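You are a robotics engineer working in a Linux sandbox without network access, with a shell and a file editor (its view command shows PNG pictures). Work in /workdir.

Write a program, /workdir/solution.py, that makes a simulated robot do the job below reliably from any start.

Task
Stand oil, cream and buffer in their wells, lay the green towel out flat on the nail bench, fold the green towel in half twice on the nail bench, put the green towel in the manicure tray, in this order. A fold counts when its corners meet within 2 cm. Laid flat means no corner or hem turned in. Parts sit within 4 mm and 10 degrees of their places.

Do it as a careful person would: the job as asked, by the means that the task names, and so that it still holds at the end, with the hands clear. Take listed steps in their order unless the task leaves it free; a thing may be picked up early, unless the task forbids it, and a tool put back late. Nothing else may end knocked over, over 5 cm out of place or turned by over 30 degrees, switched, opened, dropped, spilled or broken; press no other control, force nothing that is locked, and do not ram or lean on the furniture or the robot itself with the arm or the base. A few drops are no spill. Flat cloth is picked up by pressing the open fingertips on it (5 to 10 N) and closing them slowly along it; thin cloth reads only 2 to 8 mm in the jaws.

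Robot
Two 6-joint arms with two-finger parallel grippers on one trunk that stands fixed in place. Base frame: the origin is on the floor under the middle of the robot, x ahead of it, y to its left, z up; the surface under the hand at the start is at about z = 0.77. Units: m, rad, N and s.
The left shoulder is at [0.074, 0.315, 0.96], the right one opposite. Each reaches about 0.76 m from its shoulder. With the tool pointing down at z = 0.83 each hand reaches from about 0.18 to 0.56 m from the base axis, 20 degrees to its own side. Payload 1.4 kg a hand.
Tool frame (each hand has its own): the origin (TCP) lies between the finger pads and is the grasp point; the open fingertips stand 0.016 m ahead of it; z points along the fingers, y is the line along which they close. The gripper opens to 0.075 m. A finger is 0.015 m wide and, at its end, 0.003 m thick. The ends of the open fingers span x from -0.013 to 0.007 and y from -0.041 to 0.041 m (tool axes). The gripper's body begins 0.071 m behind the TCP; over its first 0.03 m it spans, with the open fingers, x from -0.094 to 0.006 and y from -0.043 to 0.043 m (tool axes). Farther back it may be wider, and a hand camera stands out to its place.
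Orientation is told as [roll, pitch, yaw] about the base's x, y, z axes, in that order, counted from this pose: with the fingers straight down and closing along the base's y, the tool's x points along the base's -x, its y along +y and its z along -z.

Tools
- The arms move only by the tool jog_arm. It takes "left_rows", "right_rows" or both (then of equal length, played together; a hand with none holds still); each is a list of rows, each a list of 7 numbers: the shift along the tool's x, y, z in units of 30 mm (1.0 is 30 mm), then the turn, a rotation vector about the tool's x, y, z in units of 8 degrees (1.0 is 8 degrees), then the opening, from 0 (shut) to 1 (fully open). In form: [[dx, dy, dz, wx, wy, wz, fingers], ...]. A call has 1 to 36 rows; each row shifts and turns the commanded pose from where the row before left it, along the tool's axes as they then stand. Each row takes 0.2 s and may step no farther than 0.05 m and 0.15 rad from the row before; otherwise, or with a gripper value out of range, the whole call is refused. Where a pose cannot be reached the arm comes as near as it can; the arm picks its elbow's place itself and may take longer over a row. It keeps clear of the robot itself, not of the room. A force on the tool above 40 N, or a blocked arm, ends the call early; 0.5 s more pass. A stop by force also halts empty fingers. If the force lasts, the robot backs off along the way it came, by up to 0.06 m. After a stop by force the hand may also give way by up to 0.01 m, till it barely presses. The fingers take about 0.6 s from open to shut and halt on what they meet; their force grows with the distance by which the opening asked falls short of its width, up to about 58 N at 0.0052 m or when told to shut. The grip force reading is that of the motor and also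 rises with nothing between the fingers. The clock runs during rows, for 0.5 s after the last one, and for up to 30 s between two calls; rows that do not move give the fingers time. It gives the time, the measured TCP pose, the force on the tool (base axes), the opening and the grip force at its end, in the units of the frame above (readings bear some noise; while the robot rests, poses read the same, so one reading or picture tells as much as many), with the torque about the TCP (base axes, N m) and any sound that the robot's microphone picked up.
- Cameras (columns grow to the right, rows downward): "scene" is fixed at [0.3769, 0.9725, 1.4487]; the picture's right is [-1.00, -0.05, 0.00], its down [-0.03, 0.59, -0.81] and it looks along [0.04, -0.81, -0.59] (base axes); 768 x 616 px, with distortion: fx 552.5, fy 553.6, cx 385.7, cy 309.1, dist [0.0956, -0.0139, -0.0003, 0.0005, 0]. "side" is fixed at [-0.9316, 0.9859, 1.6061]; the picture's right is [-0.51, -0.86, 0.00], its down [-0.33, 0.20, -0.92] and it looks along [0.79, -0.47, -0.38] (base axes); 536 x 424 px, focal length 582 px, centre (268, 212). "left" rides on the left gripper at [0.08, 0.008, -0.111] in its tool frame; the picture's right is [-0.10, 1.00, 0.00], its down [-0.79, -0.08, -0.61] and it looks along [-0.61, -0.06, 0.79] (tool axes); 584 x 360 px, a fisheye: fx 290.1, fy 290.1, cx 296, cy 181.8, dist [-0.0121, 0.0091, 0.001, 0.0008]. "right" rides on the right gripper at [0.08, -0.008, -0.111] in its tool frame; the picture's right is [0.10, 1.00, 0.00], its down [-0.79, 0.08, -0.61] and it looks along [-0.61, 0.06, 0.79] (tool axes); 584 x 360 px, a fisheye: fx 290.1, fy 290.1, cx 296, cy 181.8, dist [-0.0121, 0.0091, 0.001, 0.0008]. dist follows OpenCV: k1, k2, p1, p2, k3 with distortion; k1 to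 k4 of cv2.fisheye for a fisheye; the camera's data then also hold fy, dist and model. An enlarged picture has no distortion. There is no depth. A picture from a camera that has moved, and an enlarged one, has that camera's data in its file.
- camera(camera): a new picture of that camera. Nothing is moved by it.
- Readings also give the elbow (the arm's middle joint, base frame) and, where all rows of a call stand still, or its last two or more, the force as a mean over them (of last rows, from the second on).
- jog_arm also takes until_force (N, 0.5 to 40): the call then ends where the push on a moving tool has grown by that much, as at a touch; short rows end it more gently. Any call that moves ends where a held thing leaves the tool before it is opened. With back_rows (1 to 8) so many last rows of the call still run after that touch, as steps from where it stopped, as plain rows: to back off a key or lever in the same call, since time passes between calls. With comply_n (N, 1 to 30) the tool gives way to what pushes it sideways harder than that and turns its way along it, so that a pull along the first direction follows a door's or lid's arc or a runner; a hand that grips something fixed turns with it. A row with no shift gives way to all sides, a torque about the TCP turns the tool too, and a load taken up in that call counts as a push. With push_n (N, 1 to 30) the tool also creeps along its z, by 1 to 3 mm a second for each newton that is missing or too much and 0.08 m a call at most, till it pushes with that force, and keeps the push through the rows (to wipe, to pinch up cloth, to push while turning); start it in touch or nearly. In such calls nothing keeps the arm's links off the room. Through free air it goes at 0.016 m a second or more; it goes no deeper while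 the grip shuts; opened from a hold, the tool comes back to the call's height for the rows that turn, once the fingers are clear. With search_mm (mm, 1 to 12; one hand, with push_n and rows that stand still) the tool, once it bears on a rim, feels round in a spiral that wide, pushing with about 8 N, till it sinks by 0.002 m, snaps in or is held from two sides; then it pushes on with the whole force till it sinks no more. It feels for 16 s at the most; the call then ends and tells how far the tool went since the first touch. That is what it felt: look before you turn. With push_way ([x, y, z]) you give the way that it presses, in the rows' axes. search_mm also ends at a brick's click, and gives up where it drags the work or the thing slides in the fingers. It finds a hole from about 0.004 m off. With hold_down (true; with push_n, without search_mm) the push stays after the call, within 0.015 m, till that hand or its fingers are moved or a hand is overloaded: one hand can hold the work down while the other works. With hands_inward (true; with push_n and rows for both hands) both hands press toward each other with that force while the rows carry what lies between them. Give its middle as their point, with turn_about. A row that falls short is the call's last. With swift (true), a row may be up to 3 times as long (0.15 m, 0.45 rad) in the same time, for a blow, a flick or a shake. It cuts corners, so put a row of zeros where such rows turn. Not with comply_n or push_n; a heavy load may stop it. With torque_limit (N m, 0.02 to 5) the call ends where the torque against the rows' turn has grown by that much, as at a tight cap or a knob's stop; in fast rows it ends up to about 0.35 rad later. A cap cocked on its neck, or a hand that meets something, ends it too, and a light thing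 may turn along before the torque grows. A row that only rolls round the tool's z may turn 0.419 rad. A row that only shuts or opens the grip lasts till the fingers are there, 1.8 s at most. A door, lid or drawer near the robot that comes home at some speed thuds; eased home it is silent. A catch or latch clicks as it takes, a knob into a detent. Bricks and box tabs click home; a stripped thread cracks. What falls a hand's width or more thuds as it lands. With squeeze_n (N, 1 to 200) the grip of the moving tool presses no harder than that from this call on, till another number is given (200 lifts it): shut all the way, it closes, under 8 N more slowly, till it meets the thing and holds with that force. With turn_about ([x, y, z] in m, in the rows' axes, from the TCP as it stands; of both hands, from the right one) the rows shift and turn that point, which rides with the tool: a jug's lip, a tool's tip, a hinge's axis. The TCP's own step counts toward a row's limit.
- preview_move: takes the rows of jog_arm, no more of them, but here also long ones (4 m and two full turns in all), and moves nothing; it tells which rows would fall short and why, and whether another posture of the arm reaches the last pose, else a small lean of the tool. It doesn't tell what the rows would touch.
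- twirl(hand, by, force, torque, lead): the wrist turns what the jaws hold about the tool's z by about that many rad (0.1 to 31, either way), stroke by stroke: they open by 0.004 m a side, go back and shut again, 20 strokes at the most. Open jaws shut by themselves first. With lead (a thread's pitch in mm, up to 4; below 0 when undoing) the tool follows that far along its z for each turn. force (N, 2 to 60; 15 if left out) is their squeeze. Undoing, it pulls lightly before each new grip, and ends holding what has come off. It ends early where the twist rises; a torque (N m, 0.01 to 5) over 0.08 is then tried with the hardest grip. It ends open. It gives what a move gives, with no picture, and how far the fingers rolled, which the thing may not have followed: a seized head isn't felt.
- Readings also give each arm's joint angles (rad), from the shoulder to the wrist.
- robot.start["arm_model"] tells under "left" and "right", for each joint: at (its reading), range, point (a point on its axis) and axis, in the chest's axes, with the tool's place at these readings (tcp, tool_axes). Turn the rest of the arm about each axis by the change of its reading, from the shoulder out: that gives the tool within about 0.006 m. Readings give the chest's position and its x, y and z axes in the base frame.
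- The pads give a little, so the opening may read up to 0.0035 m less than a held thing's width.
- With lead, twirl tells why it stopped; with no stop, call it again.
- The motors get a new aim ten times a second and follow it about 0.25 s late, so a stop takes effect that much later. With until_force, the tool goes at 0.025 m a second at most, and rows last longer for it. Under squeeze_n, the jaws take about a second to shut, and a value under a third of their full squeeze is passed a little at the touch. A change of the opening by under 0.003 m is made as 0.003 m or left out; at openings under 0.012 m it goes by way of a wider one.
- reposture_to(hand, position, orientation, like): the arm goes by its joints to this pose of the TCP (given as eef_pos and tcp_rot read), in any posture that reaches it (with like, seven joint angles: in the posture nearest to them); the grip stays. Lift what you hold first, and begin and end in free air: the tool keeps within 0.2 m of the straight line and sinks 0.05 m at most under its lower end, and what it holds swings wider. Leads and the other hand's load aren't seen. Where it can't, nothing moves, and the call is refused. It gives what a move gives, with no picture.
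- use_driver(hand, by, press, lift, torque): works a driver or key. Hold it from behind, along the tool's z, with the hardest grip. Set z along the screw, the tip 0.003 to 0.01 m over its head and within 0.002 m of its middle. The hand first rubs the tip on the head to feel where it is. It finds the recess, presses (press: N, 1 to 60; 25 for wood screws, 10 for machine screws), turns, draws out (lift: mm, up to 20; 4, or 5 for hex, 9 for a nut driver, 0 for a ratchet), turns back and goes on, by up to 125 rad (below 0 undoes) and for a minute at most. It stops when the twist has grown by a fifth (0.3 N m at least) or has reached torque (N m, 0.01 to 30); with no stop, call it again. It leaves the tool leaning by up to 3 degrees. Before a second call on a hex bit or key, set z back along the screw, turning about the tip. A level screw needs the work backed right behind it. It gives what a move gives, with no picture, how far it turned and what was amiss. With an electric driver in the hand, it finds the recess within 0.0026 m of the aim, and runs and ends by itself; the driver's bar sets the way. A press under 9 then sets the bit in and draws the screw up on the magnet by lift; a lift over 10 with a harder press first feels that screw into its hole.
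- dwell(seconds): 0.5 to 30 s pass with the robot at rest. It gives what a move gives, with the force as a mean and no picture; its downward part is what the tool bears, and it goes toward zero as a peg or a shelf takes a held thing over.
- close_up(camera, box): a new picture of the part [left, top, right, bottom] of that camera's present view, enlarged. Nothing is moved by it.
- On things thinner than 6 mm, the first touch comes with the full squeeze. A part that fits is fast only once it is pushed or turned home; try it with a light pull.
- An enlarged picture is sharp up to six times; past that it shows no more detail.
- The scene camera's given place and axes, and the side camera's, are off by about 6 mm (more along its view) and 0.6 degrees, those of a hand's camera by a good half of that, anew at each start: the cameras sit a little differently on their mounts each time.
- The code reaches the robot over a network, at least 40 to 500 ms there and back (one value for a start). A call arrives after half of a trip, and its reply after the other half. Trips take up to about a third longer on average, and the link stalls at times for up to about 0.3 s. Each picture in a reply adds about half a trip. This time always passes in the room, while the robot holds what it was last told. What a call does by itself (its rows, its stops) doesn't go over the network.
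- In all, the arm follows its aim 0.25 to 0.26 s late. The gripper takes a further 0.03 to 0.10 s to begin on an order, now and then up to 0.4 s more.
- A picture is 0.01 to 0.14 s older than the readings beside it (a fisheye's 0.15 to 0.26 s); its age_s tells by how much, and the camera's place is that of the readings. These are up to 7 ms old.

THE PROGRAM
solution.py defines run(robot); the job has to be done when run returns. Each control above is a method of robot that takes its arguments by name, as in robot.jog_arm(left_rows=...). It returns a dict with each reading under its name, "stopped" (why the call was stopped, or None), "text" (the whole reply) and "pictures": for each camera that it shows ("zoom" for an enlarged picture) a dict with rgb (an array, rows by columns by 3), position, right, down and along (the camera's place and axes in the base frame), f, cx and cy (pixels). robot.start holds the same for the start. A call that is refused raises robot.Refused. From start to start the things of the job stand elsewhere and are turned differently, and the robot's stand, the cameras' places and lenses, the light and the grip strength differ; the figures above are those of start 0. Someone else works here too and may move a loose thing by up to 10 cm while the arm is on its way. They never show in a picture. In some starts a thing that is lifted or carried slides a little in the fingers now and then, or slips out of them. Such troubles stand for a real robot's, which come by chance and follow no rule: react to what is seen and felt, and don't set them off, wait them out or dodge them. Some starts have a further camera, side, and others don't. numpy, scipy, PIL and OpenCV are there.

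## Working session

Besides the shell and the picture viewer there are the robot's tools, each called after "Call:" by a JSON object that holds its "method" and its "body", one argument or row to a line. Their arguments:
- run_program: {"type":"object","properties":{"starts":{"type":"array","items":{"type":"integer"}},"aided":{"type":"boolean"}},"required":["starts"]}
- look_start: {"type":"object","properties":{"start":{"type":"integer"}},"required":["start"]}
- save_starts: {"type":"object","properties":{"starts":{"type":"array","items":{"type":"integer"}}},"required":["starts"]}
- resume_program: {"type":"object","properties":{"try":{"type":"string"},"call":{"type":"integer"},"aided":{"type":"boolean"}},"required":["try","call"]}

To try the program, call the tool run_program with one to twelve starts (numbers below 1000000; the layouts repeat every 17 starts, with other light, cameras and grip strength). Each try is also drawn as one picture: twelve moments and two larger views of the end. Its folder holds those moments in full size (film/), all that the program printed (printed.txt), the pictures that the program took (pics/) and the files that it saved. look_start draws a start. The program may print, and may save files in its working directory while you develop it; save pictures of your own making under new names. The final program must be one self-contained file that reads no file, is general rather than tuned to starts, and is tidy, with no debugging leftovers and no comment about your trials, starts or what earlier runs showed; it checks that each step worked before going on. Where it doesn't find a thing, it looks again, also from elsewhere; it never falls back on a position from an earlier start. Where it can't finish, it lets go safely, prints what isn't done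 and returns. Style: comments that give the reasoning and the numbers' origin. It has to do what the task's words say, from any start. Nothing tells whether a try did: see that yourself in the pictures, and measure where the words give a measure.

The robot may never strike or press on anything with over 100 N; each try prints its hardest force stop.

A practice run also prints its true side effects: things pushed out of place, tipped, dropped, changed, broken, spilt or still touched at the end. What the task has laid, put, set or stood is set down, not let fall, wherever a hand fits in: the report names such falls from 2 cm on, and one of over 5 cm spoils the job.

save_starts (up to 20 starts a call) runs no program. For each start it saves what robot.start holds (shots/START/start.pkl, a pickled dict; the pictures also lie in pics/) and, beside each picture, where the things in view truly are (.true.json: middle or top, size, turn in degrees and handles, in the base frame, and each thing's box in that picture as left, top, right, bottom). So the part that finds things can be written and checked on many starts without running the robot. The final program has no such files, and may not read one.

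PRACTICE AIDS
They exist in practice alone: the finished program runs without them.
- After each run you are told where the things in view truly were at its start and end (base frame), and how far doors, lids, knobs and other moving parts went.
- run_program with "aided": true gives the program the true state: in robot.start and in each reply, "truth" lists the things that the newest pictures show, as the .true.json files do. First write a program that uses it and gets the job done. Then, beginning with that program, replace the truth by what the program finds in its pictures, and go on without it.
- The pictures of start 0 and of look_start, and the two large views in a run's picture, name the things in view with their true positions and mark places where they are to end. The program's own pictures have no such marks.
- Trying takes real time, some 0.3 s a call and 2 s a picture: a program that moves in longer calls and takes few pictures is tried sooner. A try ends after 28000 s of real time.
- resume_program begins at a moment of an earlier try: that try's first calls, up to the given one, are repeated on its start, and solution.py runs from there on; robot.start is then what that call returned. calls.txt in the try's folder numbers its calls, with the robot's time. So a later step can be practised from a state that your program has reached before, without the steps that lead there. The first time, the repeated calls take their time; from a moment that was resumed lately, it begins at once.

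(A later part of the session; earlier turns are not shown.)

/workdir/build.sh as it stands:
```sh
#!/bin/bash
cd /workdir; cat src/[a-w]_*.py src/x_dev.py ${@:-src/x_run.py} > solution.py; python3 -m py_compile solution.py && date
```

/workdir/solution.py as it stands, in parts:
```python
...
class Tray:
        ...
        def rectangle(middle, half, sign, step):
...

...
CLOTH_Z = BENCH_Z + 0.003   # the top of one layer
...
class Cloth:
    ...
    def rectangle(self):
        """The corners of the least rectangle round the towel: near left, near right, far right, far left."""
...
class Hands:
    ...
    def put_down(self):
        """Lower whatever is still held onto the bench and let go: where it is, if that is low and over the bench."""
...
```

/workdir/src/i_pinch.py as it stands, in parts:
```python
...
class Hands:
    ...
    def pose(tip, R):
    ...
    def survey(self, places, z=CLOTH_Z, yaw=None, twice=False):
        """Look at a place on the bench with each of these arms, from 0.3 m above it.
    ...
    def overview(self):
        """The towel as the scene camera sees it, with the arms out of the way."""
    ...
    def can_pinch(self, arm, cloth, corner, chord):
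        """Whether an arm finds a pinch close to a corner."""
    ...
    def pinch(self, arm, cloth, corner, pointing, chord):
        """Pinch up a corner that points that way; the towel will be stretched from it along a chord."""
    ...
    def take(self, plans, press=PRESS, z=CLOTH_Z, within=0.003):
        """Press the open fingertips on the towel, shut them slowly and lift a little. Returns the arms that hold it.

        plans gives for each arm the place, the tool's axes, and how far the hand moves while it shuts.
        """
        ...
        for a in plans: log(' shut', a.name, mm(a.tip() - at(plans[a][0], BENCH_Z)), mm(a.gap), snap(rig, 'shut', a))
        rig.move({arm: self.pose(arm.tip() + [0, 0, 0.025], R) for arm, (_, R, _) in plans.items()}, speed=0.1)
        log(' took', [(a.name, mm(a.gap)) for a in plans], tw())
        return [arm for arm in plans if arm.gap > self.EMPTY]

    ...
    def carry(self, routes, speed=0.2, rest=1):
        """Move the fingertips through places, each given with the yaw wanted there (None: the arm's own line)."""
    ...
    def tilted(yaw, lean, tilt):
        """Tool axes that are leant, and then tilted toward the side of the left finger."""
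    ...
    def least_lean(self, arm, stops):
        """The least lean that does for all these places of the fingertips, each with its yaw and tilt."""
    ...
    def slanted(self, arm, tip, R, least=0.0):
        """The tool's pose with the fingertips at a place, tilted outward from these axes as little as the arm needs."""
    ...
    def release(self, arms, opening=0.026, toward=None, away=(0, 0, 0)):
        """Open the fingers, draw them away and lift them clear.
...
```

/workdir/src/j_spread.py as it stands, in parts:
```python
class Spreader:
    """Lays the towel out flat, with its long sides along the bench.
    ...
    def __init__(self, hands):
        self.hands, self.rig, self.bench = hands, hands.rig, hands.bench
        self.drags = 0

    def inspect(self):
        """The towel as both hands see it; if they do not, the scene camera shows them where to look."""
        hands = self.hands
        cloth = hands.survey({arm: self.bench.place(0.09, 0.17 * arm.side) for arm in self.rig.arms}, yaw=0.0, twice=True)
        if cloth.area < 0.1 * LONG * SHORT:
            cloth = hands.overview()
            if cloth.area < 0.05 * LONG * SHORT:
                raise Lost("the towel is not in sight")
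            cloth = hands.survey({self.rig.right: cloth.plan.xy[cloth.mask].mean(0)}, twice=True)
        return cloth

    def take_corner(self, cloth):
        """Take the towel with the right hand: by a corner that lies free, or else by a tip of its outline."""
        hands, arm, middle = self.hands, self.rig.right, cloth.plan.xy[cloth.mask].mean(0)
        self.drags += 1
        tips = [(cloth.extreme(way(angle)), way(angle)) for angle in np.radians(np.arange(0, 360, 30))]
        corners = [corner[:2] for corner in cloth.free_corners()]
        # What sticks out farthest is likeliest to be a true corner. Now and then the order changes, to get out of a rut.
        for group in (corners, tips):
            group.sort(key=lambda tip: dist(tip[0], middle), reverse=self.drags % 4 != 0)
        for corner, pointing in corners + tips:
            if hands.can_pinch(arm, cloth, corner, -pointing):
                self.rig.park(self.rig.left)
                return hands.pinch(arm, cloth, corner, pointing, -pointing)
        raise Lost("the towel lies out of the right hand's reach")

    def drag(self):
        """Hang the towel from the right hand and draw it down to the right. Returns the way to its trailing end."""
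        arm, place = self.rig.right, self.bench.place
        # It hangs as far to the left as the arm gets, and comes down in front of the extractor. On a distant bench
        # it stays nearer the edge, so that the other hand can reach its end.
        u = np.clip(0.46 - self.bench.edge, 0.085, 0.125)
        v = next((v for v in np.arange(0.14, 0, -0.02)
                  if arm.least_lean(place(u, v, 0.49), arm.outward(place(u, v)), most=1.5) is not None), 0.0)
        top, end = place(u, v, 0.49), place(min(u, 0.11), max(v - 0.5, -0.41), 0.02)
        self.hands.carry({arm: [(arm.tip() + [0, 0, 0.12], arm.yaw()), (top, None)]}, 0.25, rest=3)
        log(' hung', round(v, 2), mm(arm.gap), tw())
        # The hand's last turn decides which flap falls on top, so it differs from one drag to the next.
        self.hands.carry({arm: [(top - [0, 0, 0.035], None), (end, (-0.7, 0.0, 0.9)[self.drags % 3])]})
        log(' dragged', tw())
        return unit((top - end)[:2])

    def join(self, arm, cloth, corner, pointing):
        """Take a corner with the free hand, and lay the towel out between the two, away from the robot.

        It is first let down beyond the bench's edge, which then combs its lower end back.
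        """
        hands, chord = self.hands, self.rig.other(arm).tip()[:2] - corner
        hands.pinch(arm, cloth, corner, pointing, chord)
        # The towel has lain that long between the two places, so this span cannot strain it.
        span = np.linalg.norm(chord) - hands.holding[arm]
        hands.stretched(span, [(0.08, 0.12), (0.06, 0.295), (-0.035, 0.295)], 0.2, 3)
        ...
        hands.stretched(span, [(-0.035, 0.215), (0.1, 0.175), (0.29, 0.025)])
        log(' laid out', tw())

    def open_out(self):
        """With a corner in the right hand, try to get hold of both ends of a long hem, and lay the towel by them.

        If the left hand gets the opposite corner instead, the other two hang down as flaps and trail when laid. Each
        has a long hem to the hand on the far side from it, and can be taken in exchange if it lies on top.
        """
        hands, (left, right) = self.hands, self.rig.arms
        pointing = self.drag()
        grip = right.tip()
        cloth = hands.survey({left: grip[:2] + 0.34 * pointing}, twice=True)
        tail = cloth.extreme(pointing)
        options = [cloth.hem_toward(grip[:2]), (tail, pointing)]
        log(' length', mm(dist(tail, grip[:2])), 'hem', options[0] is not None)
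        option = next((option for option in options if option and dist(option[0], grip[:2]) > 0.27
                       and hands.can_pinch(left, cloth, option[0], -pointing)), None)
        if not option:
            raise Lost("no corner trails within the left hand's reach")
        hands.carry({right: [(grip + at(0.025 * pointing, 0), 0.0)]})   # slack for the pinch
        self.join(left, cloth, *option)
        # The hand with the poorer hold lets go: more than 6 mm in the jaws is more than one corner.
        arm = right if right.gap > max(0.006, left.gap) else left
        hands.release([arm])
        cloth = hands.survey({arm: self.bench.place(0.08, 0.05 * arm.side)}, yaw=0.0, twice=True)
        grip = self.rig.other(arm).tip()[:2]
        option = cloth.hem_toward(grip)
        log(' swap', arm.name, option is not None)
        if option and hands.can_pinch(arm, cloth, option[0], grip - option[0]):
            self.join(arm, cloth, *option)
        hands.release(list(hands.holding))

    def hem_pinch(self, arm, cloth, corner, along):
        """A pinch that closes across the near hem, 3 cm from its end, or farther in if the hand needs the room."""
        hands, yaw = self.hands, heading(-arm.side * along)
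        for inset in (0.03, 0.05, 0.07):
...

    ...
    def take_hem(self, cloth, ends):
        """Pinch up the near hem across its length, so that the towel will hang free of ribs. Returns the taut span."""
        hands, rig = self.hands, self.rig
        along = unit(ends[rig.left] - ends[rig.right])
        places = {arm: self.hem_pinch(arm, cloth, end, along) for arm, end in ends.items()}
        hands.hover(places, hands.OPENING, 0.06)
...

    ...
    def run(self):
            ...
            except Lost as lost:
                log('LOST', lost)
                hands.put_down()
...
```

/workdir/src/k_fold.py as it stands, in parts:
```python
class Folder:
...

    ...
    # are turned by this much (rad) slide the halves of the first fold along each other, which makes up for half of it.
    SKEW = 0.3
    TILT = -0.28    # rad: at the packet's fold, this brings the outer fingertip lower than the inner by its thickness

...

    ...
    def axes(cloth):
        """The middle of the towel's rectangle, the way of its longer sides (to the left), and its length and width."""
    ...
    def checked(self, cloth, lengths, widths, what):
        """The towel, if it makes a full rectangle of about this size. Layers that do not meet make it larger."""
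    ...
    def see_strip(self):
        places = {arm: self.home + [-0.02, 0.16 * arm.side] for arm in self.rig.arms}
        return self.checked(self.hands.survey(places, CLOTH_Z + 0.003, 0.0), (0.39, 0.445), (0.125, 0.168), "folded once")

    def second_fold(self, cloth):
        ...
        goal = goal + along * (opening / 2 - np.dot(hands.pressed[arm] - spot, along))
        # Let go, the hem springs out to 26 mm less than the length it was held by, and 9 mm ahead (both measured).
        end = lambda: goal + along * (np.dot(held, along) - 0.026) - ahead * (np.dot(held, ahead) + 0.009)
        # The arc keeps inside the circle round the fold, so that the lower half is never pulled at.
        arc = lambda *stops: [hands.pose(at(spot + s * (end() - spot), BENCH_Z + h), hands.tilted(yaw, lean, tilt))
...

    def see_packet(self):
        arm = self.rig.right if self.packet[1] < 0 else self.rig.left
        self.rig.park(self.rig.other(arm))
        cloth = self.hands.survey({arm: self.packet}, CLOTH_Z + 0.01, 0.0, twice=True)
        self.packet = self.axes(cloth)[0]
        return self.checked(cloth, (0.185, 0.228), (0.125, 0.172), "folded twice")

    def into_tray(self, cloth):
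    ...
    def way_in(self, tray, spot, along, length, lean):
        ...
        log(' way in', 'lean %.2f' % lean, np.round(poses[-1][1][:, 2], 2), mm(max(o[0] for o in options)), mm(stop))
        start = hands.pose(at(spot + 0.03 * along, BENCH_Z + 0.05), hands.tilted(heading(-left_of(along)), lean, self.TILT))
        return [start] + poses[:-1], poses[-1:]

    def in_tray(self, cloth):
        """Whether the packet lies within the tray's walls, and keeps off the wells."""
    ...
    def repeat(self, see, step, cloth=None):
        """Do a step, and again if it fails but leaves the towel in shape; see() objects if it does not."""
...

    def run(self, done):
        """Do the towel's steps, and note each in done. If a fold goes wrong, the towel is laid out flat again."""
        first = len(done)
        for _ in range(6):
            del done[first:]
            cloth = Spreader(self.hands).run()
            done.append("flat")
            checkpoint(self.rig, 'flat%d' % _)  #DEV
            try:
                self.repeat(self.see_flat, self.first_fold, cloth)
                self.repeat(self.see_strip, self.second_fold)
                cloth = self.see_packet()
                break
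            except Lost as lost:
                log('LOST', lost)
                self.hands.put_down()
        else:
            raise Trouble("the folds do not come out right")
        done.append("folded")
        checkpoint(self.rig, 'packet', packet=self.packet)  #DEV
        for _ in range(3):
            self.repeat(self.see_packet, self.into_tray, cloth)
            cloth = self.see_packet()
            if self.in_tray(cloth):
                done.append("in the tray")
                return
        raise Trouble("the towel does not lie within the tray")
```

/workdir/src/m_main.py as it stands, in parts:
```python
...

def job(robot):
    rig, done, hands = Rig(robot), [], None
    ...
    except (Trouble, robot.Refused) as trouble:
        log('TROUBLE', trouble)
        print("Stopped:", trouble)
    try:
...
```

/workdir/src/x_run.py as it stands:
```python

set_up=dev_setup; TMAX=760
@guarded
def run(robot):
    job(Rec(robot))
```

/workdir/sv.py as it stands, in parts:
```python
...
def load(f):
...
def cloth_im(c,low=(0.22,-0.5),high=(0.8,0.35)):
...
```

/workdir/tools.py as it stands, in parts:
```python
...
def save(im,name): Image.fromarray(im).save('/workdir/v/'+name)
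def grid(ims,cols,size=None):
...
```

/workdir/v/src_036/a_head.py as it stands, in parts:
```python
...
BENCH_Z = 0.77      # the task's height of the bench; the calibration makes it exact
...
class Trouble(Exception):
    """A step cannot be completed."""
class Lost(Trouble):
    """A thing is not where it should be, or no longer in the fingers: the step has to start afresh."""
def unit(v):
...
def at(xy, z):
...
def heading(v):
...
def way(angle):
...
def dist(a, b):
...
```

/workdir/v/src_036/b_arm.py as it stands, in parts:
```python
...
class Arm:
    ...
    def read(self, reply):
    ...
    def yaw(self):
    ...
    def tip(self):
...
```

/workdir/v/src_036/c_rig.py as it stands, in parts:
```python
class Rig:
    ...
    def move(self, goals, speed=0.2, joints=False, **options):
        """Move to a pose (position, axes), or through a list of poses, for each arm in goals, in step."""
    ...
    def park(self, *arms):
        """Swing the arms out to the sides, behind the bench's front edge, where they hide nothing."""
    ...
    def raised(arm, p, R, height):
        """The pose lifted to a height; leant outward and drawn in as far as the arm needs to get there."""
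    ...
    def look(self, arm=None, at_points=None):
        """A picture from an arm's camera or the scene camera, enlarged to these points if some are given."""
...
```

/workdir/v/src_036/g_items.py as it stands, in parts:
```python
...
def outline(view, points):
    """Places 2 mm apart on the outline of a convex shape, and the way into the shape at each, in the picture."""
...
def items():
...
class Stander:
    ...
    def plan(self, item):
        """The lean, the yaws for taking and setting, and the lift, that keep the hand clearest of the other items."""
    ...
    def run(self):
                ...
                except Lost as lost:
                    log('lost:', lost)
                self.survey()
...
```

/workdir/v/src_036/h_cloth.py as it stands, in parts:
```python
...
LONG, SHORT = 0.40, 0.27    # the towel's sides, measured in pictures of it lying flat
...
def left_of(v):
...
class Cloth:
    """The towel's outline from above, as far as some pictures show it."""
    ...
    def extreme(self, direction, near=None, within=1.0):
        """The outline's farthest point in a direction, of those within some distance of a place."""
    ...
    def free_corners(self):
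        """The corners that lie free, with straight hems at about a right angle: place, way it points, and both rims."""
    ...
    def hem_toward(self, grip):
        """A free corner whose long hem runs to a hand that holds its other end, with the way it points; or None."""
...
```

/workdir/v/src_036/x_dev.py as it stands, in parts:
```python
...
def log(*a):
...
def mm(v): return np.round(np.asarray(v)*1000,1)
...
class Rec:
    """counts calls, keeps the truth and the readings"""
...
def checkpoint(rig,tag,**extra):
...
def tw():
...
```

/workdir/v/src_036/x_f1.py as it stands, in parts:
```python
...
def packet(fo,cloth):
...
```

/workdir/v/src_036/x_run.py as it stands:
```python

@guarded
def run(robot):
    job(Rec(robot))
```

```bash
cd /workdir; ./build.sh; cat > t_swap.py <<'E'
from sv import *
S.log=lambda *a:None
ims=[]
for d in sorted(glob.glob('runs/03[67]_start*')):
    fs=sorted(glob.glob(d+'/s*_survey.pkl')); i=0
    while i<len(fs)-1:
        a=load(fs[i]); k=0 if a.d['cam']=='left' else 1; (p,R),g=a.hands[1-k]
        if a.d['cam']!='scene' and g<0.012 and p[2]<0.84 and abs(p[1])<0.36 and a.d['gaps'][k]>0.05:
            b=load(fs[i+1]); i+=1
            t=a.d['towel']; C=(np.array(t['own_corners'])@a.d['gauge'][0].T+a.d['gauge'][1])[:,:2]; grip=(p+R@S.TIP)[:2]
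            if grip[0]>C[:,0].mean()+0.03:
                c=S.Cloth([a,b]); side=1-2*k
                spot=np.array([grip[0],grip[1]+side*0.31]); o1=c.hem_toward(grip); o2=c.hem_toward(spot)
                h=np.argmin(np.linalg.norm(C-grip,axis=1)); r=np.argmin(np.linalg.norm(C-spot,axis=1))
                f=lambda o,j: None if o is None else 'off %d %s'%(1000*np.linalg.norm(C-o[0],axis=1).min(),'LONG' if np.argmin(np.linalg.norm(C-o[0],axis=1))==(j^1) else 'wrong')
                try: e=c.extreme(S.unit(spot-grip),spot,0.09); e=round(1000*S.dist(e,C[r]))
                except S.Lost: e=None
                print(fs[i][5:-11],a.d['cam'],'held',h,'rel',r,'diag' if h==(r+2)%4 else '-','first',f(o1,h),'second',f(o2,r),'re',e)
                if o1 is None: ims.append(cv2.resize(cloth_im(c,(0.22,-0.4),(0.75,0.33)),None,fx=0.8,fy=0.8))
        i+=1
save(grid(ims,4),'a.png')
E
python3 t_swap.py
```

```text
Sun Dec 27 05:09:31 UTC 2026
036_start17/s044 left held 1 rel 3 diag first off 7 LONG second None re 5
036_start17/s055 left held 2 rel 0 diag first None second off 8 LONG re 6
036_start17/s065 left held 3 rel 1 diag first off 5 LONG second None re 50
036_start17/s106 left held 0 rel 2 diag first off 6 LONG second None re 7
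036_start17/s127 left held 3 rel 1 diag first None second None re 3
036_start22/s062 left held 2 rel 3 - first None second None re 50
036_start22/s102 left held 1 rel 3 diag first off 4 LONG second None re 1
036_start22/s143 left held 3 rel 1 diag first off 1 LONG second None re 6
036_start31/s033 left held 1 rel 0 - first None second None re 13
036_start31/s043 left held 1 rel 3 diag first off 10 LONG second None re 13
036_start31/s084 left held 1 rel 3 diag first None second off 9 LONG re 38
036_start31/s094 left held 3 rel 0 - first None second off 8 LONG re 80
036_start31/s119 left held 1 rel 0 - first None second None re 56
036_start32/s051 left held 2 rel 3 - first off 4 wrong second None re 96
036_start32/s062 left held 3 rel 1 diag first off 6 LONG second None re 1
036_start32/s103 left held 3 rel 1 diag first None second off 9 LONG re 4
036_start32/s113 right held 3 rel 1 diag first off 8 LONG second None re 31
037_start17/s030 left held 1 rel 0 - first None second None re 74
037_start17/s033 right held 3 rel 2 - first None second None re 59
037_start17/s044 left held 2 rel 3 - first None second None re 23
037_start17/s054 left held 2 rel 0 diag first None second off 28 LONG re 10
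037_start17/s064 left held 3 rel 1 diag first None second None re 9
037_start17/s074 left held 3 rel 1 diag first off 6 LONG second None re 31
037_start20/s043 left held 3 rel 1 diag first None second None re 17
037_start20/s053 right held 1 rel 3 diag first off 8 LONG second None re 103
037_start31/s030 left held 1 rel 0 - first off 8 wrong second None re 68
037_start31/s048 left held 3 rel 1 diag first None second off 12 LONG re 37
037_start31/s058 left held 0 rel 2 diag first None second None re 6
037_start31/s069 left held 0 rel 2 diag first off 7 LONG second None re 7
037_start32/s030 left held 2 rel 3 - first off 5 wrong second None re 79
037_start32/s041 left held 0 rel 2 diag first None second None re 24
037_start32/s051 left held 3 rel 1 diag first off 4 LONG second None re 3
```

```bash
cd /workdir; cat > t_over.py <<'E'
from sv import *
S.log=lambda *a:None
E_={17:.307,22:.307,31:.307,32:.257,20:.357,44:.407}
ims=[]
for d in sorted(glob.glob('runs/03[67]_start*')):
    fs=sorted(glob.glob(d+'/s*_survey.pkl')); i=0; e=E_[int(d.split('start')[1])]
    while i<len(fs)-1:
        a=load(fs[i]); (p,R),g=a.hands[1]
        if a.d['cam']=='left' and g<0.016 and p[2]<0.84 and p[0]<e+0.16 and a.d['gaps'][0]>0.05:
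            b=load(fs[i+1]); i+=1
            t=a.d['towel']; G=a.d['gauge']; C=(np.array(t['own_corners'])@G[0].T+G[1]); eg=(G[0]@[e,-0.15,0.77]+G[1])[0]
            c=S.Cloth([a,b]); x=c.plan.xy[...,0]
            w=lambda m:round((c.mask&(x<eg+m)).any(0).sum()*1.5)
            print(fs[i][5:-11],'u min %d z min %d'%(1000*(C[:,0].min()-eg),1000*(C[:,2].min()-.77)),[w(m) for m in(0.012,0.005,-0.005)],'outline',round(1000*(np.array(t['corners'])[:,0].min()-e)),'area',round(c.area/.108,2))
            if w(0.005)>40: ims.append(cv2.resize(cloth_im(c,(0.2,-0.55),(0.7,0.2)),None,fx=0.7,fy=0.7))
        i+=1
save(grid(ims,4),'a.png')
E
python3 t_over.py
```

```text
036_start17/s033 u min 4 z min 3 [70, 0, 0] outline 18 area 0.35
036_start17/s041 u min 3 z min 3 [88, 44, 0] outline 1 area 0.36
036_start17/s052 u min 138 z min 3 [0, 0, 0] outline 90 area 0.5
036_start17/s062 u min -5 z min -13 [78, 45, 12] outline -27 area 0.53
036_start17/s103 u min 106 z min 3 [108, 60, 16] outline 56 area 0.56
036_start17/s114 u min 88 z min 3 [0, 0, 0] outline 103 area 0.45
036_start17/s124 u min 22 z min 3 [0, 0, 0] outline 56 area 0.55
036_start22/s043 u min 60 z min 3 [238, 189, 57] outline -6 area 0.54
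036_start22/s059 u min -36 z min 2 [112, 94, 63] outline -37 area 0.53
036_start22/s099 u min -18 z min -45 [224, 204, 171] outline -19 area 0.62
036_start22/s140 u min 43 z min 3 [261, 238, 186] outline -34 area 0.72
036_start31/s030 u min 35 z min 3 [166, 120, 51] outline -23 area 0.46
036_start31/s040 u min 76 z min 3 [0, 0, 0] outline 16 area 0.62
036_start31/s081 u min -4 z min 3 [32, 16, 0] outline -3 area 0.62
036_start31/s091 u min 107 z min 3 [44, 16, 0] outline -1 area 0.4
036_start31/s116 u min 10 z min 3 [0, 0, 0] outline 10 area 0.54
036_start32/s048 u min 6 z min 3 [108, 0, 0] outline 6 area 0.36
036_start32/s059 u min 90 z min 3 [75, 42, 0] outline 38 area 0.7
036_start32/s100 u min -34 z min -25 [117, 112, 105] outline -23 area 0.76
036_start32/s110 u min 41 z min 3 [177, 74, 0] outline 12 area 0.58
037_start17/s030 u min -7 z min 1 [76, 63, 44] outline -9 area 0.35
037_start17/s041 u min 51 z min 6 [0, 0, 0] outline 34 area 0.45
037_start17/s051 u min 64 z min 3 [243, 210, 165] outline 61 area 0.52
037_start17/s061 u min -13 z min -5 [100, 66, 30] outline -31 area 0.56
037_start17/s071 u min 62 z min 3 [0, 0, 0] outline 58 area 0.54
037_start20/s033 u min 23 z min 4 [0, 0, 0] outline 16 area 0.37
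037_start20/s040 u min 71 z min 3 [0, 0, 0] outline 55 area 0.56
037_start20/s050 u min -12 z min 4 [238, 214, 186] outline -54 area 0.57
037_start31/s027 u min -15 z min 3 [188, 159, 132] outline -23 area 0.59
037_start31/s038 u min -5 z min 3 [22, 4, 0] outline -4 area 0.36
037_start31/s045 u min 52 z min 3 [0, 0, 0] outline 51 area 0.56
037_start31/s055 u min 78 z min 3 [66, 40, 12] outline -9 area 0.64
037_start31/s065 u min 44 z min 3 [0, 0, 0] outline 35 area 0.36
037_start32/s027 u min 5 z min 3 [46, 0, 0] outline 17 area 0.47
037_start32/s038 u min 6 z min 3 [66, 8, 0] outline 22 area 0.56
037_start32/s048 u min 69 z min 3 [208, 117, 62] outline 9 area 0.84
037_start44/s033 u min 53 z min 3 [0, 0, 0] outline 53 area 0.32
037_start44/s040 u min -1 z min -359 [330, 327, 320] outline -61 area 0.17
```

View /workdir/v/a.png

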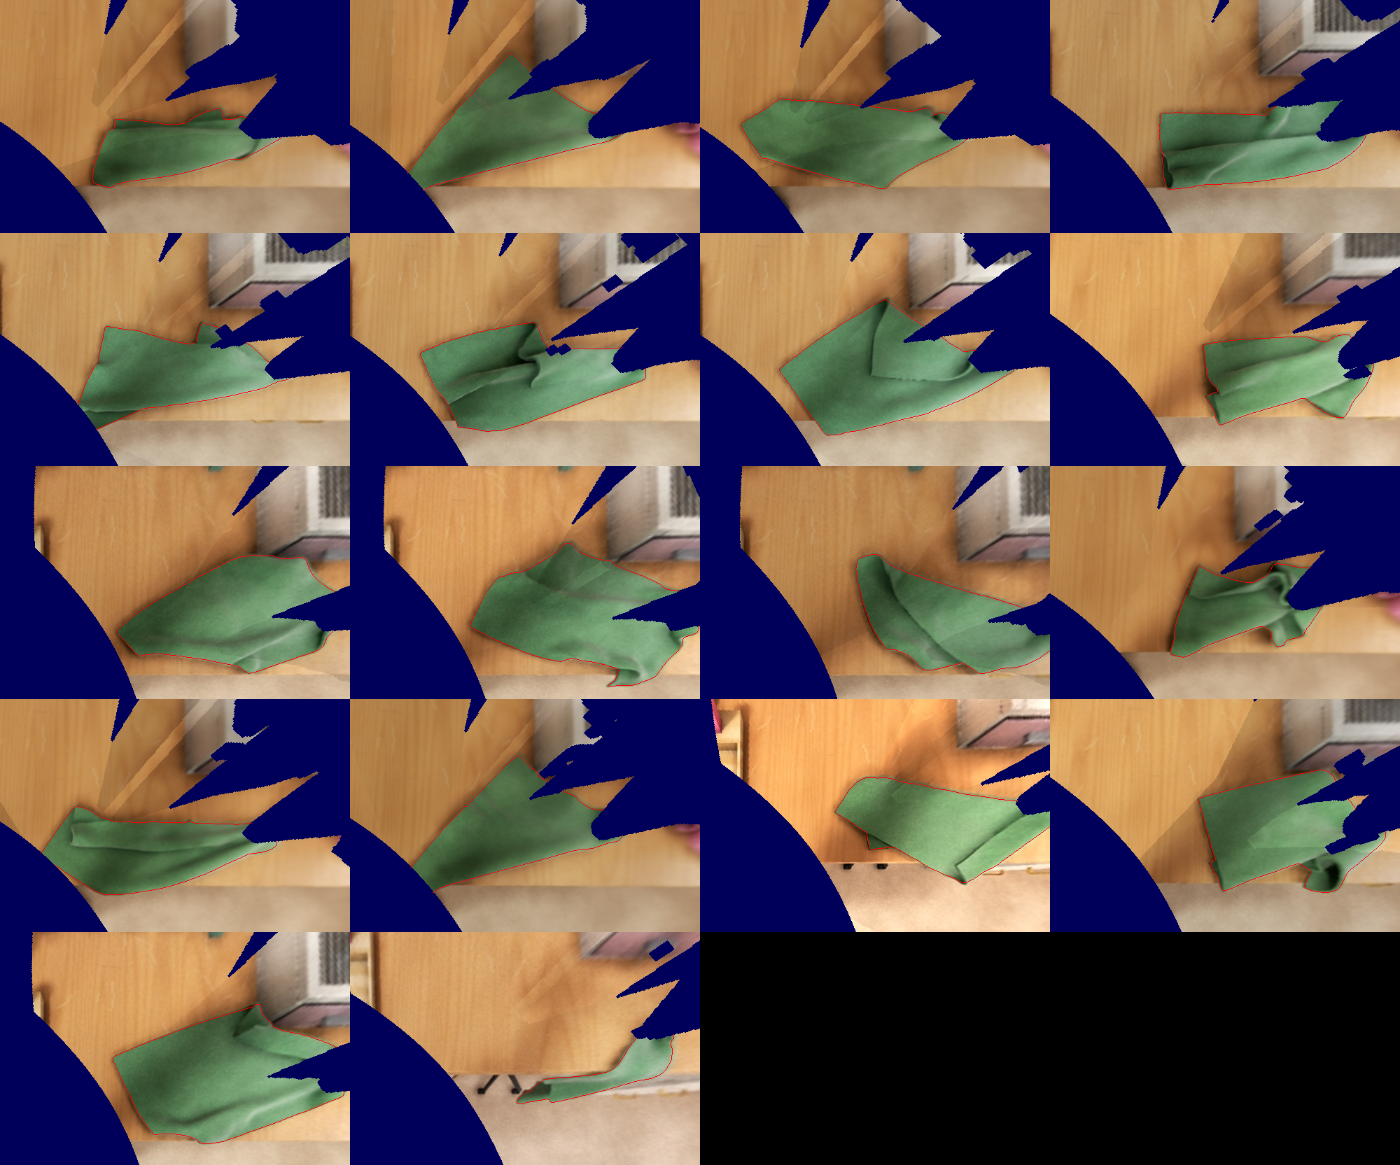

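```bash
cd /workdir; mkdir -p v/src_037 && cp src/*.py v/src_037/; python3 - <<'E'
import re
def sub(f,a,b,n=1):
    s=open(f).read(); assert s.count(a)>=1,(f,a); open(f,'w').write(s.replace(a,b,n))
f='src/i_pinch.py'
sub(f,"""        rig.move({arm: self.pose(arm.tip() + [0, 0, 0.025], R) for arm, (_, R, _) in plans.items()}, speed=0.1)
""","""        shut = {arm: self.pose(arm.tip(), R) for arm, (_, R, _) in plans.items()}
        rig.move({arm: rig.raised(arm, p, R, p[2] + 0.025) for arm, (p, R) in shut.items()}, speed=0.1)
""")
f='src/j_spread.py'
s=open(f).read()
a=s.index("    def take_corner"); b=s.index("    def join")
s=s[:a]+'''    def take_corner(self, cloth):
        """Take the towel with the right hand: by a corner that lies free, or else by a tip of its outline."""
        hands, arm, middle = self.hands, self.rig.right, cloth.plan.xy[cloth.mask].mean(0)
        self.takes += 1
        tips = [(cloth.extreme(way(angle)), way(angle)) for angle in np.radians(np.arange(0, 360, 30))]
        corners = [corner[:2] for corner in cloth.free_corners()]
        # A fold can look like a corner. A true one is likeliest where the towel trailed, or where it sticks out farthest.
        reach = lambda tip: dist(tip[0], middle) if self.trailing is None else np.dot(tip[0], self.trailing)
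        for group in (corners, tips):
            group.sort(key=reach, reverse=self.takes % 5 != 0)  # now and then the order changes, to get out of a rut
        for corner, pointing in corners + tips:
            if hands.can_pinch(arm, cloth, corner, -pointing):
                self.rig.park(self.rig.left)
                return hands.pinch(arm, cloth, corner, pointing, -pointing)
        raise Lost("the towel lies out of the right hand's reach")

    def drag(self):
        """Hang the towel from the right hand and draw it down to the right. Returns it as the left hand then sees it."""
        hands, arm, place, edge = self.hands, self.rig.right, self.bench.place, self.bench.edge
        for deeper in (0.0, 0.04, 0.07):
            # It hangs as far to the left as the arm gets, and comes down in front of the extractor. On a distant bench
            # it stays nearer the edge, so that the other hand can reach its end.
            u = np.clip(0.52 - edge, 0.14, 0.17) + deeper
            v = next((v for v in np.arange(0.14, -0.1, -0.02)
                      if arm.least_lean(place(u, v, 0.49), arm.outward(place(u, v)), most=1.5) is not None), -0.1)
            top, end = place(u, v, 0.49), place(0.125 + deeper / 2, max(v - 0.5, -0.41), 0.02)
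            hands.carry({arm: [(arm.tip() + [0, 0, 0.12], arm.yaw()), (top, None)]}, 0.25, rest=3)
            log(' hung', round(v, 2), mm(arm.gap), tw())
            # The hand's last turn decides which flap falls on top, so it differs from one take to the next.
            hands.carry({arm: [(top - [0, 0, 0.035], None), (end, (-0.7, 0.0, 0.9)[self.takes % 3])]})
            self.trailing = unit((top - end)[:2])
            cloth = hands.survey({self.rig.left: arm.tip()[:2] + 0.34 * self.trailing}, twice=True)
            # The bench is slippery: with 15 cm of the towel over its edge, all of it may slide off when it is let go.
            overhang = (cloth.mask & (cloth.plan.xy[..., 0] < edge)).any(0).sum() * cloth.plan.step
            log(' dragged', 'overhang', mm(overhang), tw())
            if overhang < 0.15:
                break
        return cloth

'''+s[b:]
a=s.index("    def open_out"); b=s.index("    def hem_pinch")
s=s[:a]+'''    def open_out(self):
        """With a corner in the right hand, try to get hold of both ends of a long hem, and lay the towel by them.

        The left hand takes the trailing corner, which is the opposite one. The other two hang down as flaps and trail
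        when laid. Each has a long hem to the hand on the far side from it, and the upper one can be taken in exchange.
        """
        hands, (left, right) = self.hands, self.rig.arms
        cloth, grip = self.drag(), right.tip()
        tail = cloth.extreme(self.trailing)
        log(' length', mm(dist(tail, grip[:2])))
        if dist(tail, grip[:2]) < 0.27 or not hands.can_pinch(left, cloth, tail, -self.trailing):
            raise Lost("no corner trails within the left hand's reach")
        hands.carry({right: [(grip + at(0.025 * self.trailing, 0), 0.0)]})  # slack for the pinch
        self.join(left, cloth, tail, self.trailing)
        # The hand with the poorer hold lets go to have a look: more than 6 mm in the jaws is more than one corner.
        arm, other = (right, left) if right.gap > max(0.006, left.gap) else (left, right)
        spot, grip = arm.tip()[:2], other.tip()[:2]
        hands.release([arm])
        cloth = hands.survey({arm: self.bench.place(0.08, 0.05 * arm.side)}, yaw=0.0, twice=True)
        for taker, holder in ((arm, grip), (other, spot)):
            option = cloth.hem_toward(holder)
            log(' swap', taker.name, option is not None)
            if option and hands.can_pinch(taker, cloth, option[0], holder - option[0]):
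                if taker is other:
                    # The upper flap is the other hand's to take, so this one goes back to its own corner.
                    outward, near = unit(spot - grip), hands.survey({arm: spot - [0.03, 0]})
                    hands.pinch(arm, near, near.extreme(outward, spot, 0.09), outward, option[0] - spot)
                    hands.release([other])
                self.join(taker, cloth, *option)
                break
        hands.release(list(hands.holding))

'''+s[b:]
s=s.replace("        self.drags = 0\n","        self.takes = 0\n        self.trailing = None    # the way to the end that trailed when the towel was last laid, if it has a corner there\n")
s=s.replace("""        log(' laid out', tw())

    def open_out""","""        self.trailing = np.array([-1.0, 0.0])
        log(' laid out', tw())

    def open_out""")
s=s.replace("""        hands, rig = self.hands, self.rig
        along = unit(ends[rig.left] - ends[rig.right])
""","""        hands, rig, self.trailing = self.hands, self.rig, None
        along = unit(ends[rig.left] - ends[rig.right])
""")
a=s.index("    def inspect"); b=s.index("    def take_corner")
s=s[:a]+'''    def inspect(self):
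        """The towel as both hands see it; if they do not, the scene camera shows them where to look."""
        hands = self.hands
        for v in (0.17, 0.32, 0.17):
            cloth = hands.survey({arm: self.bench.place(0.09, v * arm.side) for arm in self.rig.arms}, yaw=0.0, twice=True)
            if cloth.area > 0.1 * LONG * SHORT:
                return cloth
            cloth = hands.overview()
            if cloth.area > 0.05 * LONG * SHORT:
                return hands.survey({self.rig.right: cloth.plan.xy[cloth.mask].mean(0)}, twice=True)
        raise Trouble("the towel is nowhere to be seen")

'''+s[b:]
open(f,'w').write(s)
f='src/k_fold.py'
sub(f,"SKEW = 0.3","SKEW = 0.22")
sub(f,"""        # Let go, the hem springs out to 26 mm less than the length it was held by, and 9 mm ahead (both measured).
        end = lambda: goal + along * (np.dot(held, along) - 0.026) - ahead * (np.dot(held, ahead) + 0.009)
""","""        # Let go, the hem springs out to 18 mm less than the length it was held by, and 2 mm ahead (both measured).
        end = lambda: goal + along * (np.dot(held, along) - 0.018) - ahead * (np.dot(held, ahead) + 0.002)
""")
sub(f,"""        start = hands.pose(at(spot + 0.03 * along, BENCH_Z + 0.05), hands.tilted(heading(-left_of(along)), lean, self.TILT))
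""","""        start = hands.slanted(arm, at(spot + 0.03 * along, BENCH_Z + 0.05), hands.tilted(heading(-left_of(along)), lean, self.TILT))
""")
E
grep -n 'drags' src/*.py; python3 lg.py 037 20 'start \[|mid|goal|down|folded twice' -f | cut -c1-300 | head -9
```

```text
src/j_spread.py:174:        # A shallow descent at the touch drags the lower hem a little, so that it cannot curl under.
== 037_start20
0.0 #0 bench edge -7.6 middle -35.1 mirror -5.4 gauge 0.5
479.6 #256 down [[439.1, 54.1, 776.9], [ 444.3, -294.7, 781.8]] [[665, -331, 4], [670, 87, 3], [432, 88, 3], [433, -323, 3]] open 0.88 top 0.801
562.5 #300 down [[436.5, 51.5, 779.1], [ 444.8, -295. , 777.5]] [[668, -329, 3], [666, 87, 3], [425, 85, 3], [435, -326, 3]] open 0.93 top 0.796
603.1 #320 down [[399.9, 28.4, 787.1], [ 394.2, -307.7, 781.4]] [[494, -355, 4], [506, 61, 8], [501, 77, 3], [505, -337, 8]] open 0.46 top 0.801
619.2 #328 start [508.3 78.7] [-432.8 -17.5 -1.7 -413.2] [ 1.9 -1.5 -6.2 14.1] lean 17
632.8 #335 mid 7.7 held [52.9 68.2] [[500, -343, 6], [468, -160, 84], [459, -161, 67], [512, -325, 8]] open 0.31 top 0.870
632.8 #336 goal [ 501.7 -339.5] [ -3.4 178.2 177.8 15.1] [ -1.1 -39.7 -48.7 10.1]
638.2 #338 down 6.9 [-1.1 -0.3 16.4] [[497, -352, 6], [484, -304, 43], [460, -283, 39], [509, -335, 8]] open 0.27 top 0.837
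```

```bash
cd /workdir; python3 - <<'E'
def sub(f,a,b,n=1):
    s=open(f).read(); assert s.count(a)>=1,(f,a); open(f,'w').write(s.replace(a,b,n))
f='src/k_fold.py'
s=open(f).read()
a=s.index("    def run(self, done)")
s=s[:a]+'''    def run(self, done):
        """Do the towel's steps, and note each in done. If a fold goes wrong, the towel is laid out flat again."""
        first = len(done)
        for _ in range(6):
            del done[first:]
            cloth = Spreader(self.hands).run()
            done.append("flat")
            checkpoint(self.rig, 'flat%d' % _)  #DEV
            try:
                self.repeat(self.see_flat, self.first_fold, cloth)
                self.repeat(self.see_strip, self.second_fold)
                cloth = self.see_packet(0.0)
                done.append("folded")
                checkpoint(self.rig, 'packet', packet=self.packet)  #DEV
                for _ in range(3):
                    self.repeat(self.see_packet, self.into_tray, cloth)
                    cloth = self.see_packet()
                    if self.in_tray(cloth):
                        done.append("in the tray")
                        return
                raise Trouble("the towel does not lie within the tray")
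            except Lost as lost:
                print("Trying again, as", lost)
                self.hands.put_down()
        del done[first:]
        raise Trouble("the folds do not come out right")
'''
open(f,'w').write(s)
sub(f,'''    def see_packet(self):
        arm = self.rig.right if self.packet[1] < 0 else self.rig.left
        self.rig.park(self.rig.other(arm))
        cloth = self.hands.survey({arm: self.packet}, CLOTH_Z + 0.01, 0.0, twice=True)
        self.packet = self.axes(cloth)[0]
        return self.checked(cloth, (0.185, 0.228), (0.125, 0.172), "folded twice")
''','''    def see_packet(self, slack=0.012):
        """The twice folded towel. Once it has been handled, or lies higher in the tray, it may look larger."""
        arm = self.rig.right if self.packet[1] < 0 else self.rig.left
        self.rig.park(self.rig.other(arm))
        cloth = self.hands.survey({arm: self.packet}, CLOTH_Z + 0.01, 0.0, twice=True)
        self.packet = self.axes(cloth)[0]
        zoom(self.rig, arm, cloth.rectangle()[2])  #DEV
        return self.checked(cloth, (0.185 - slack, 0.228 + slack), (0.125 - slack, 0.172 + slack), "folded twice")
''')
sub(f,'''        return self.checked(self.hands.survey(places, CLOTH_Z + 0.003, 0.0), (0.39, 0.445), (0.125, 0.168), "folded once")
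''','''        cloth = self.hands.survey(places, CLOTH_Z + 0.003, 0.0)
        zoom(self.rig, self.rig.left, cloth.rectangle()[3]); zoom(self.rig, self.rig.right, cloth.rectangle()[2])  #DEV
        return self.checked(cloth, (0.39, 0.445), (0.125, 0.168), "folded once")
''')
sub(f,"log('LOST', lost)",'print("Trying again, as", lost)')
sub('src/j_spread.py',"log('LOST', lost)",'print("Trying again, as", lost)')
sub('src/g_items.py',"log('lost:', lost)",'print("Trying again, as", lost)')
sub('src/m_main.py',"        log('TROUBLE', trouble)\n","")
open('src/x_dev.py','a').write('''
def zoom(rig,arm,xy):
    TAG.append('zoom'); rig.look(arm,[at(xy+[a,b],CLOTH_Z+0.01) for a in (-0.09,0.03) for b in (-0.06,0.06)])
import builtins
def print(*a,**k):
    if k: return builtins.print(*a,**k)
    log('PRINT',*a)
    if not str(a[0]).startswith('Trying'): builtins.print(*a)
''')
open('src/x_run.py','w').write('''
TMAX=880
@guarded
def run(robot):
    job(Rec(robot))
''')
E
cat > strip.py <<'E'
"""Builds the clean program from src/[a-w]_*.py"""
import glob,re,sys,ast
out=[]
for f in sorted(glob.glob('/workdir/src/[a-w]_*.py')):
    for l in open(f):
        if '#DEV' in l or re.match(r'\s*(for [^:]*: |if [^:]*: )?log\(',l): continue
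        out.append(l.rstrip('\n'))
s='\n'.join(out).replace('def job(robot)','def run(robot)').rstrip()+'\n'
s=re.sub(r'\n{4,}','\n\n\n',s)
ast.parse(s); open(sys.argv[1] if len(sys.argv)>1 else '/workdir/solution.py','w').write(s)
print(len(s.splitlines()),'lines; long:',[i+1 for i,l in enumerate(s.splitlines()) if len(l)>125])
E
python3 strip.py clean.py; python3 undef.py clean.py u; ./build.sh; python3 undef.py solution.py; (timeout 500 python3 fake.py fold 17 1 10 13 6 9 15 > /tmp/f1.txt 2>&1 &  timeout 500 python3 fake.py spread 17 1 10 13 15 > /tmp/f2.txt 2>&1; wait); cat /tmp/f1.txt /tmp/f2.txt | cut -c1-420
```

```text
2140 lines; long: [1115, 1116, 1926, 1967, 2056]
unused ['force', 'sees']
unused local hand_blocks 144 ['gap', 'finger']
unused local hand_points 157 ['first', 'second', 't']
unused local follow 353 ['rest']
unused local settle 398 ['within']
unused local fingers 412 ['rows']
unused local box 631 ['margin', 'height']
unused local search_tray 689 ['image', 'cells']
unused local search_camera 750 ['image']
unused local tint 927 ['images']
unused local prism 938 ['radius', 'low', 'high']
unused local fit 983 ['sunk']
unused local misses 1006 ['p', 'R', 'shifts']
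unused local hover 1505 ['height']
unused local take 1517 ['step']
unused local lambda 1523 ['height']
unused local convey 1573 ['passed']
unused local genexpr 1584 ['arm']
unused local stretched 1612 ['span', 'stations']
unused local curtain 1618 ['span', 'u', 'h', 'tilt']
unused local release 1635 ['away', 'step']
unused local inspect 1685 ['v']
unused local take_hem 1802 ['cloth']
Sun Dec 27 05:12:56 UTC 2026
attr? bench __dict__ 2253
attr? bench __dict__ 2259
attr? bench __dict__ 2263
start 17 in False   again Lost('the hand has no room beside the towel') [('into_tray', 2065)]
  lean [[0, 24], [14, 48], [19, 26]] ['lean 0.33 [ 0.31  0.16 -0.94] 14.4 73.5']  ext (17, 'r', [0.13, -0.35, 0.03])  tray (11, 'l', [0.16, 0.44, 0.04])  items (15, 'l', [0.16, 0.44, 0.04])  time 102
start 1 in True  lean [[0, 24], [14, 48], [21, 26]] ['lean 0.33 [ 0.23 -0.27 -0.94] 15.4 69.7', 'lean 0.18 [ 0.18 -0.27 -0.95] 15.6 69.0']  ext (17, 'r', [0.13, -0.24, 0.06])  tray (17, 'l', [0.18, 0.53, 0.02])  items (3, 'l', [0.18, 0.5, 0.02])  time 123
start 10 in True  lean [[0, 34], [28, 52], [39, 40]] ['lean 0.65 [ 0.61 -0.21 -0.77] 15.6 69.7', 'lean 0.00 [ 0.03 -0.28 -0.96] 15.5 69.0']  tray (15, 'l', [0.12, 0.42, 0.02])  time 120
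start 13 in True  lean [[0, 34], [22, 50], [33, 34]] ['lean 0.53 [ 0.5  -0.24 -0.83] 15.6 69.7', 'lean 0.00 [ 0.02 -0.28 -0.96] 15.5 69.7']  tray (15, 'l', [0.12, 0.43, 0.02])  time 120
start 6 in True  lean [[0, 24], [14, 48], [25, 26]] ['lean 0.33 [ 0.32 -0.26 -0.91] 15.6 69.7', 'lean 0.00 [ 0.   -0.28 -0.96] 15.6 69.7']  ext (17, 'r', [0.13, -0.22, 0.04])  tray (16, 'l', [0.13, 0.42, 0.02])  time 121
start 9 in True  lean [[0, 30], [22, 50], [33, 34]] ['lean 0.53 [ 0.5  -0.24 -0.83] 15.6 69.7', 'lean 0.00 [ 0.   -0.28 -0.96] 15.6 69.7']  tray (16, 'l', [0.13, 0.43, 0.02])  time 119
start 15 in True  lean [[0, 15], [14, 48], [18, 19]] ['lean 0.12 [ 0.12 -0.27 -0.95] 15.6 69.7', 'lean 0.00 [ 0.   -0.28 -0.96] 15.6 69.7']  ext (16, 'r', [0.13, -0.18, 0.03])  tray (16, 'l', [0.13, 0.43, 0.02])  time 116
start 17  flat True  ['345.0 [6, 6]', '[np.float64(8.0), np.float64(8.0)] [array([538.4,  29.4, 932.3]), array([ 538. , -310. ,  931.6])] [24, 5]', 'in 345.0 [42, 42]']   open Lost('the towel is not where it was expected') [('open_out', 1786), ('l', 77), ('join', 1764), ('pinch', 1509), ('extreme', 1309)]
   open Lost('the towel is not where it was expected') [('open_out', 1786), ('l', 77), ('join', 1764), ('pinch', 1509), ('extreme', 1309)]
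   open Lost('the towel is not where it was expected') [('open_out', 1786), ('l', 77), ('join', 1764), ('pinch', 1509), ('extreme', 1309)]
  ext (14, 'r', [0.13, -0.38, 0.04])  time 206
start 1  flat True  ['345.0 [9, 9]', 'in 345.0 [49, 49]']  ext (14, 'r', [0.13, -0.34, 0.04])  time 364
start 10  flat True  ['345.0 [10, 10]', 'in 345.0 [69, 68]']  ext (8, 'r', [0.28, -0.18, 0.04])  time 344
start 13  flat True  ['345.0 [6, 6]', 'in 345.0 [50, 50]']   open Lost('the towel is not where it was expected') [('open_out', 1786), ('l', 77), ('join', 1764), ('pinch', 1509), ('extreme', 1309)]
   open Lost('the towel is not where it was expected') [('open_out', 1786), ('l', 77), ('join', 1764), ('pinch', 1509), ('extreme', 1309)]
   open Lost('the towel is not where it was expected') [('open_out', 1786), ('l', 77), ('join', 1764), ('pinch', 1509), ('extreme', 1309)]
  ext (14, 'r', [0.13, -0.4, 0.04])  time 207
start 15  flat True  ['345.0 [17, 17]', 'in 345.0 [42, 42]']  ext (12, 'r', [0.29, -0.18, 0.04])  time 368
```

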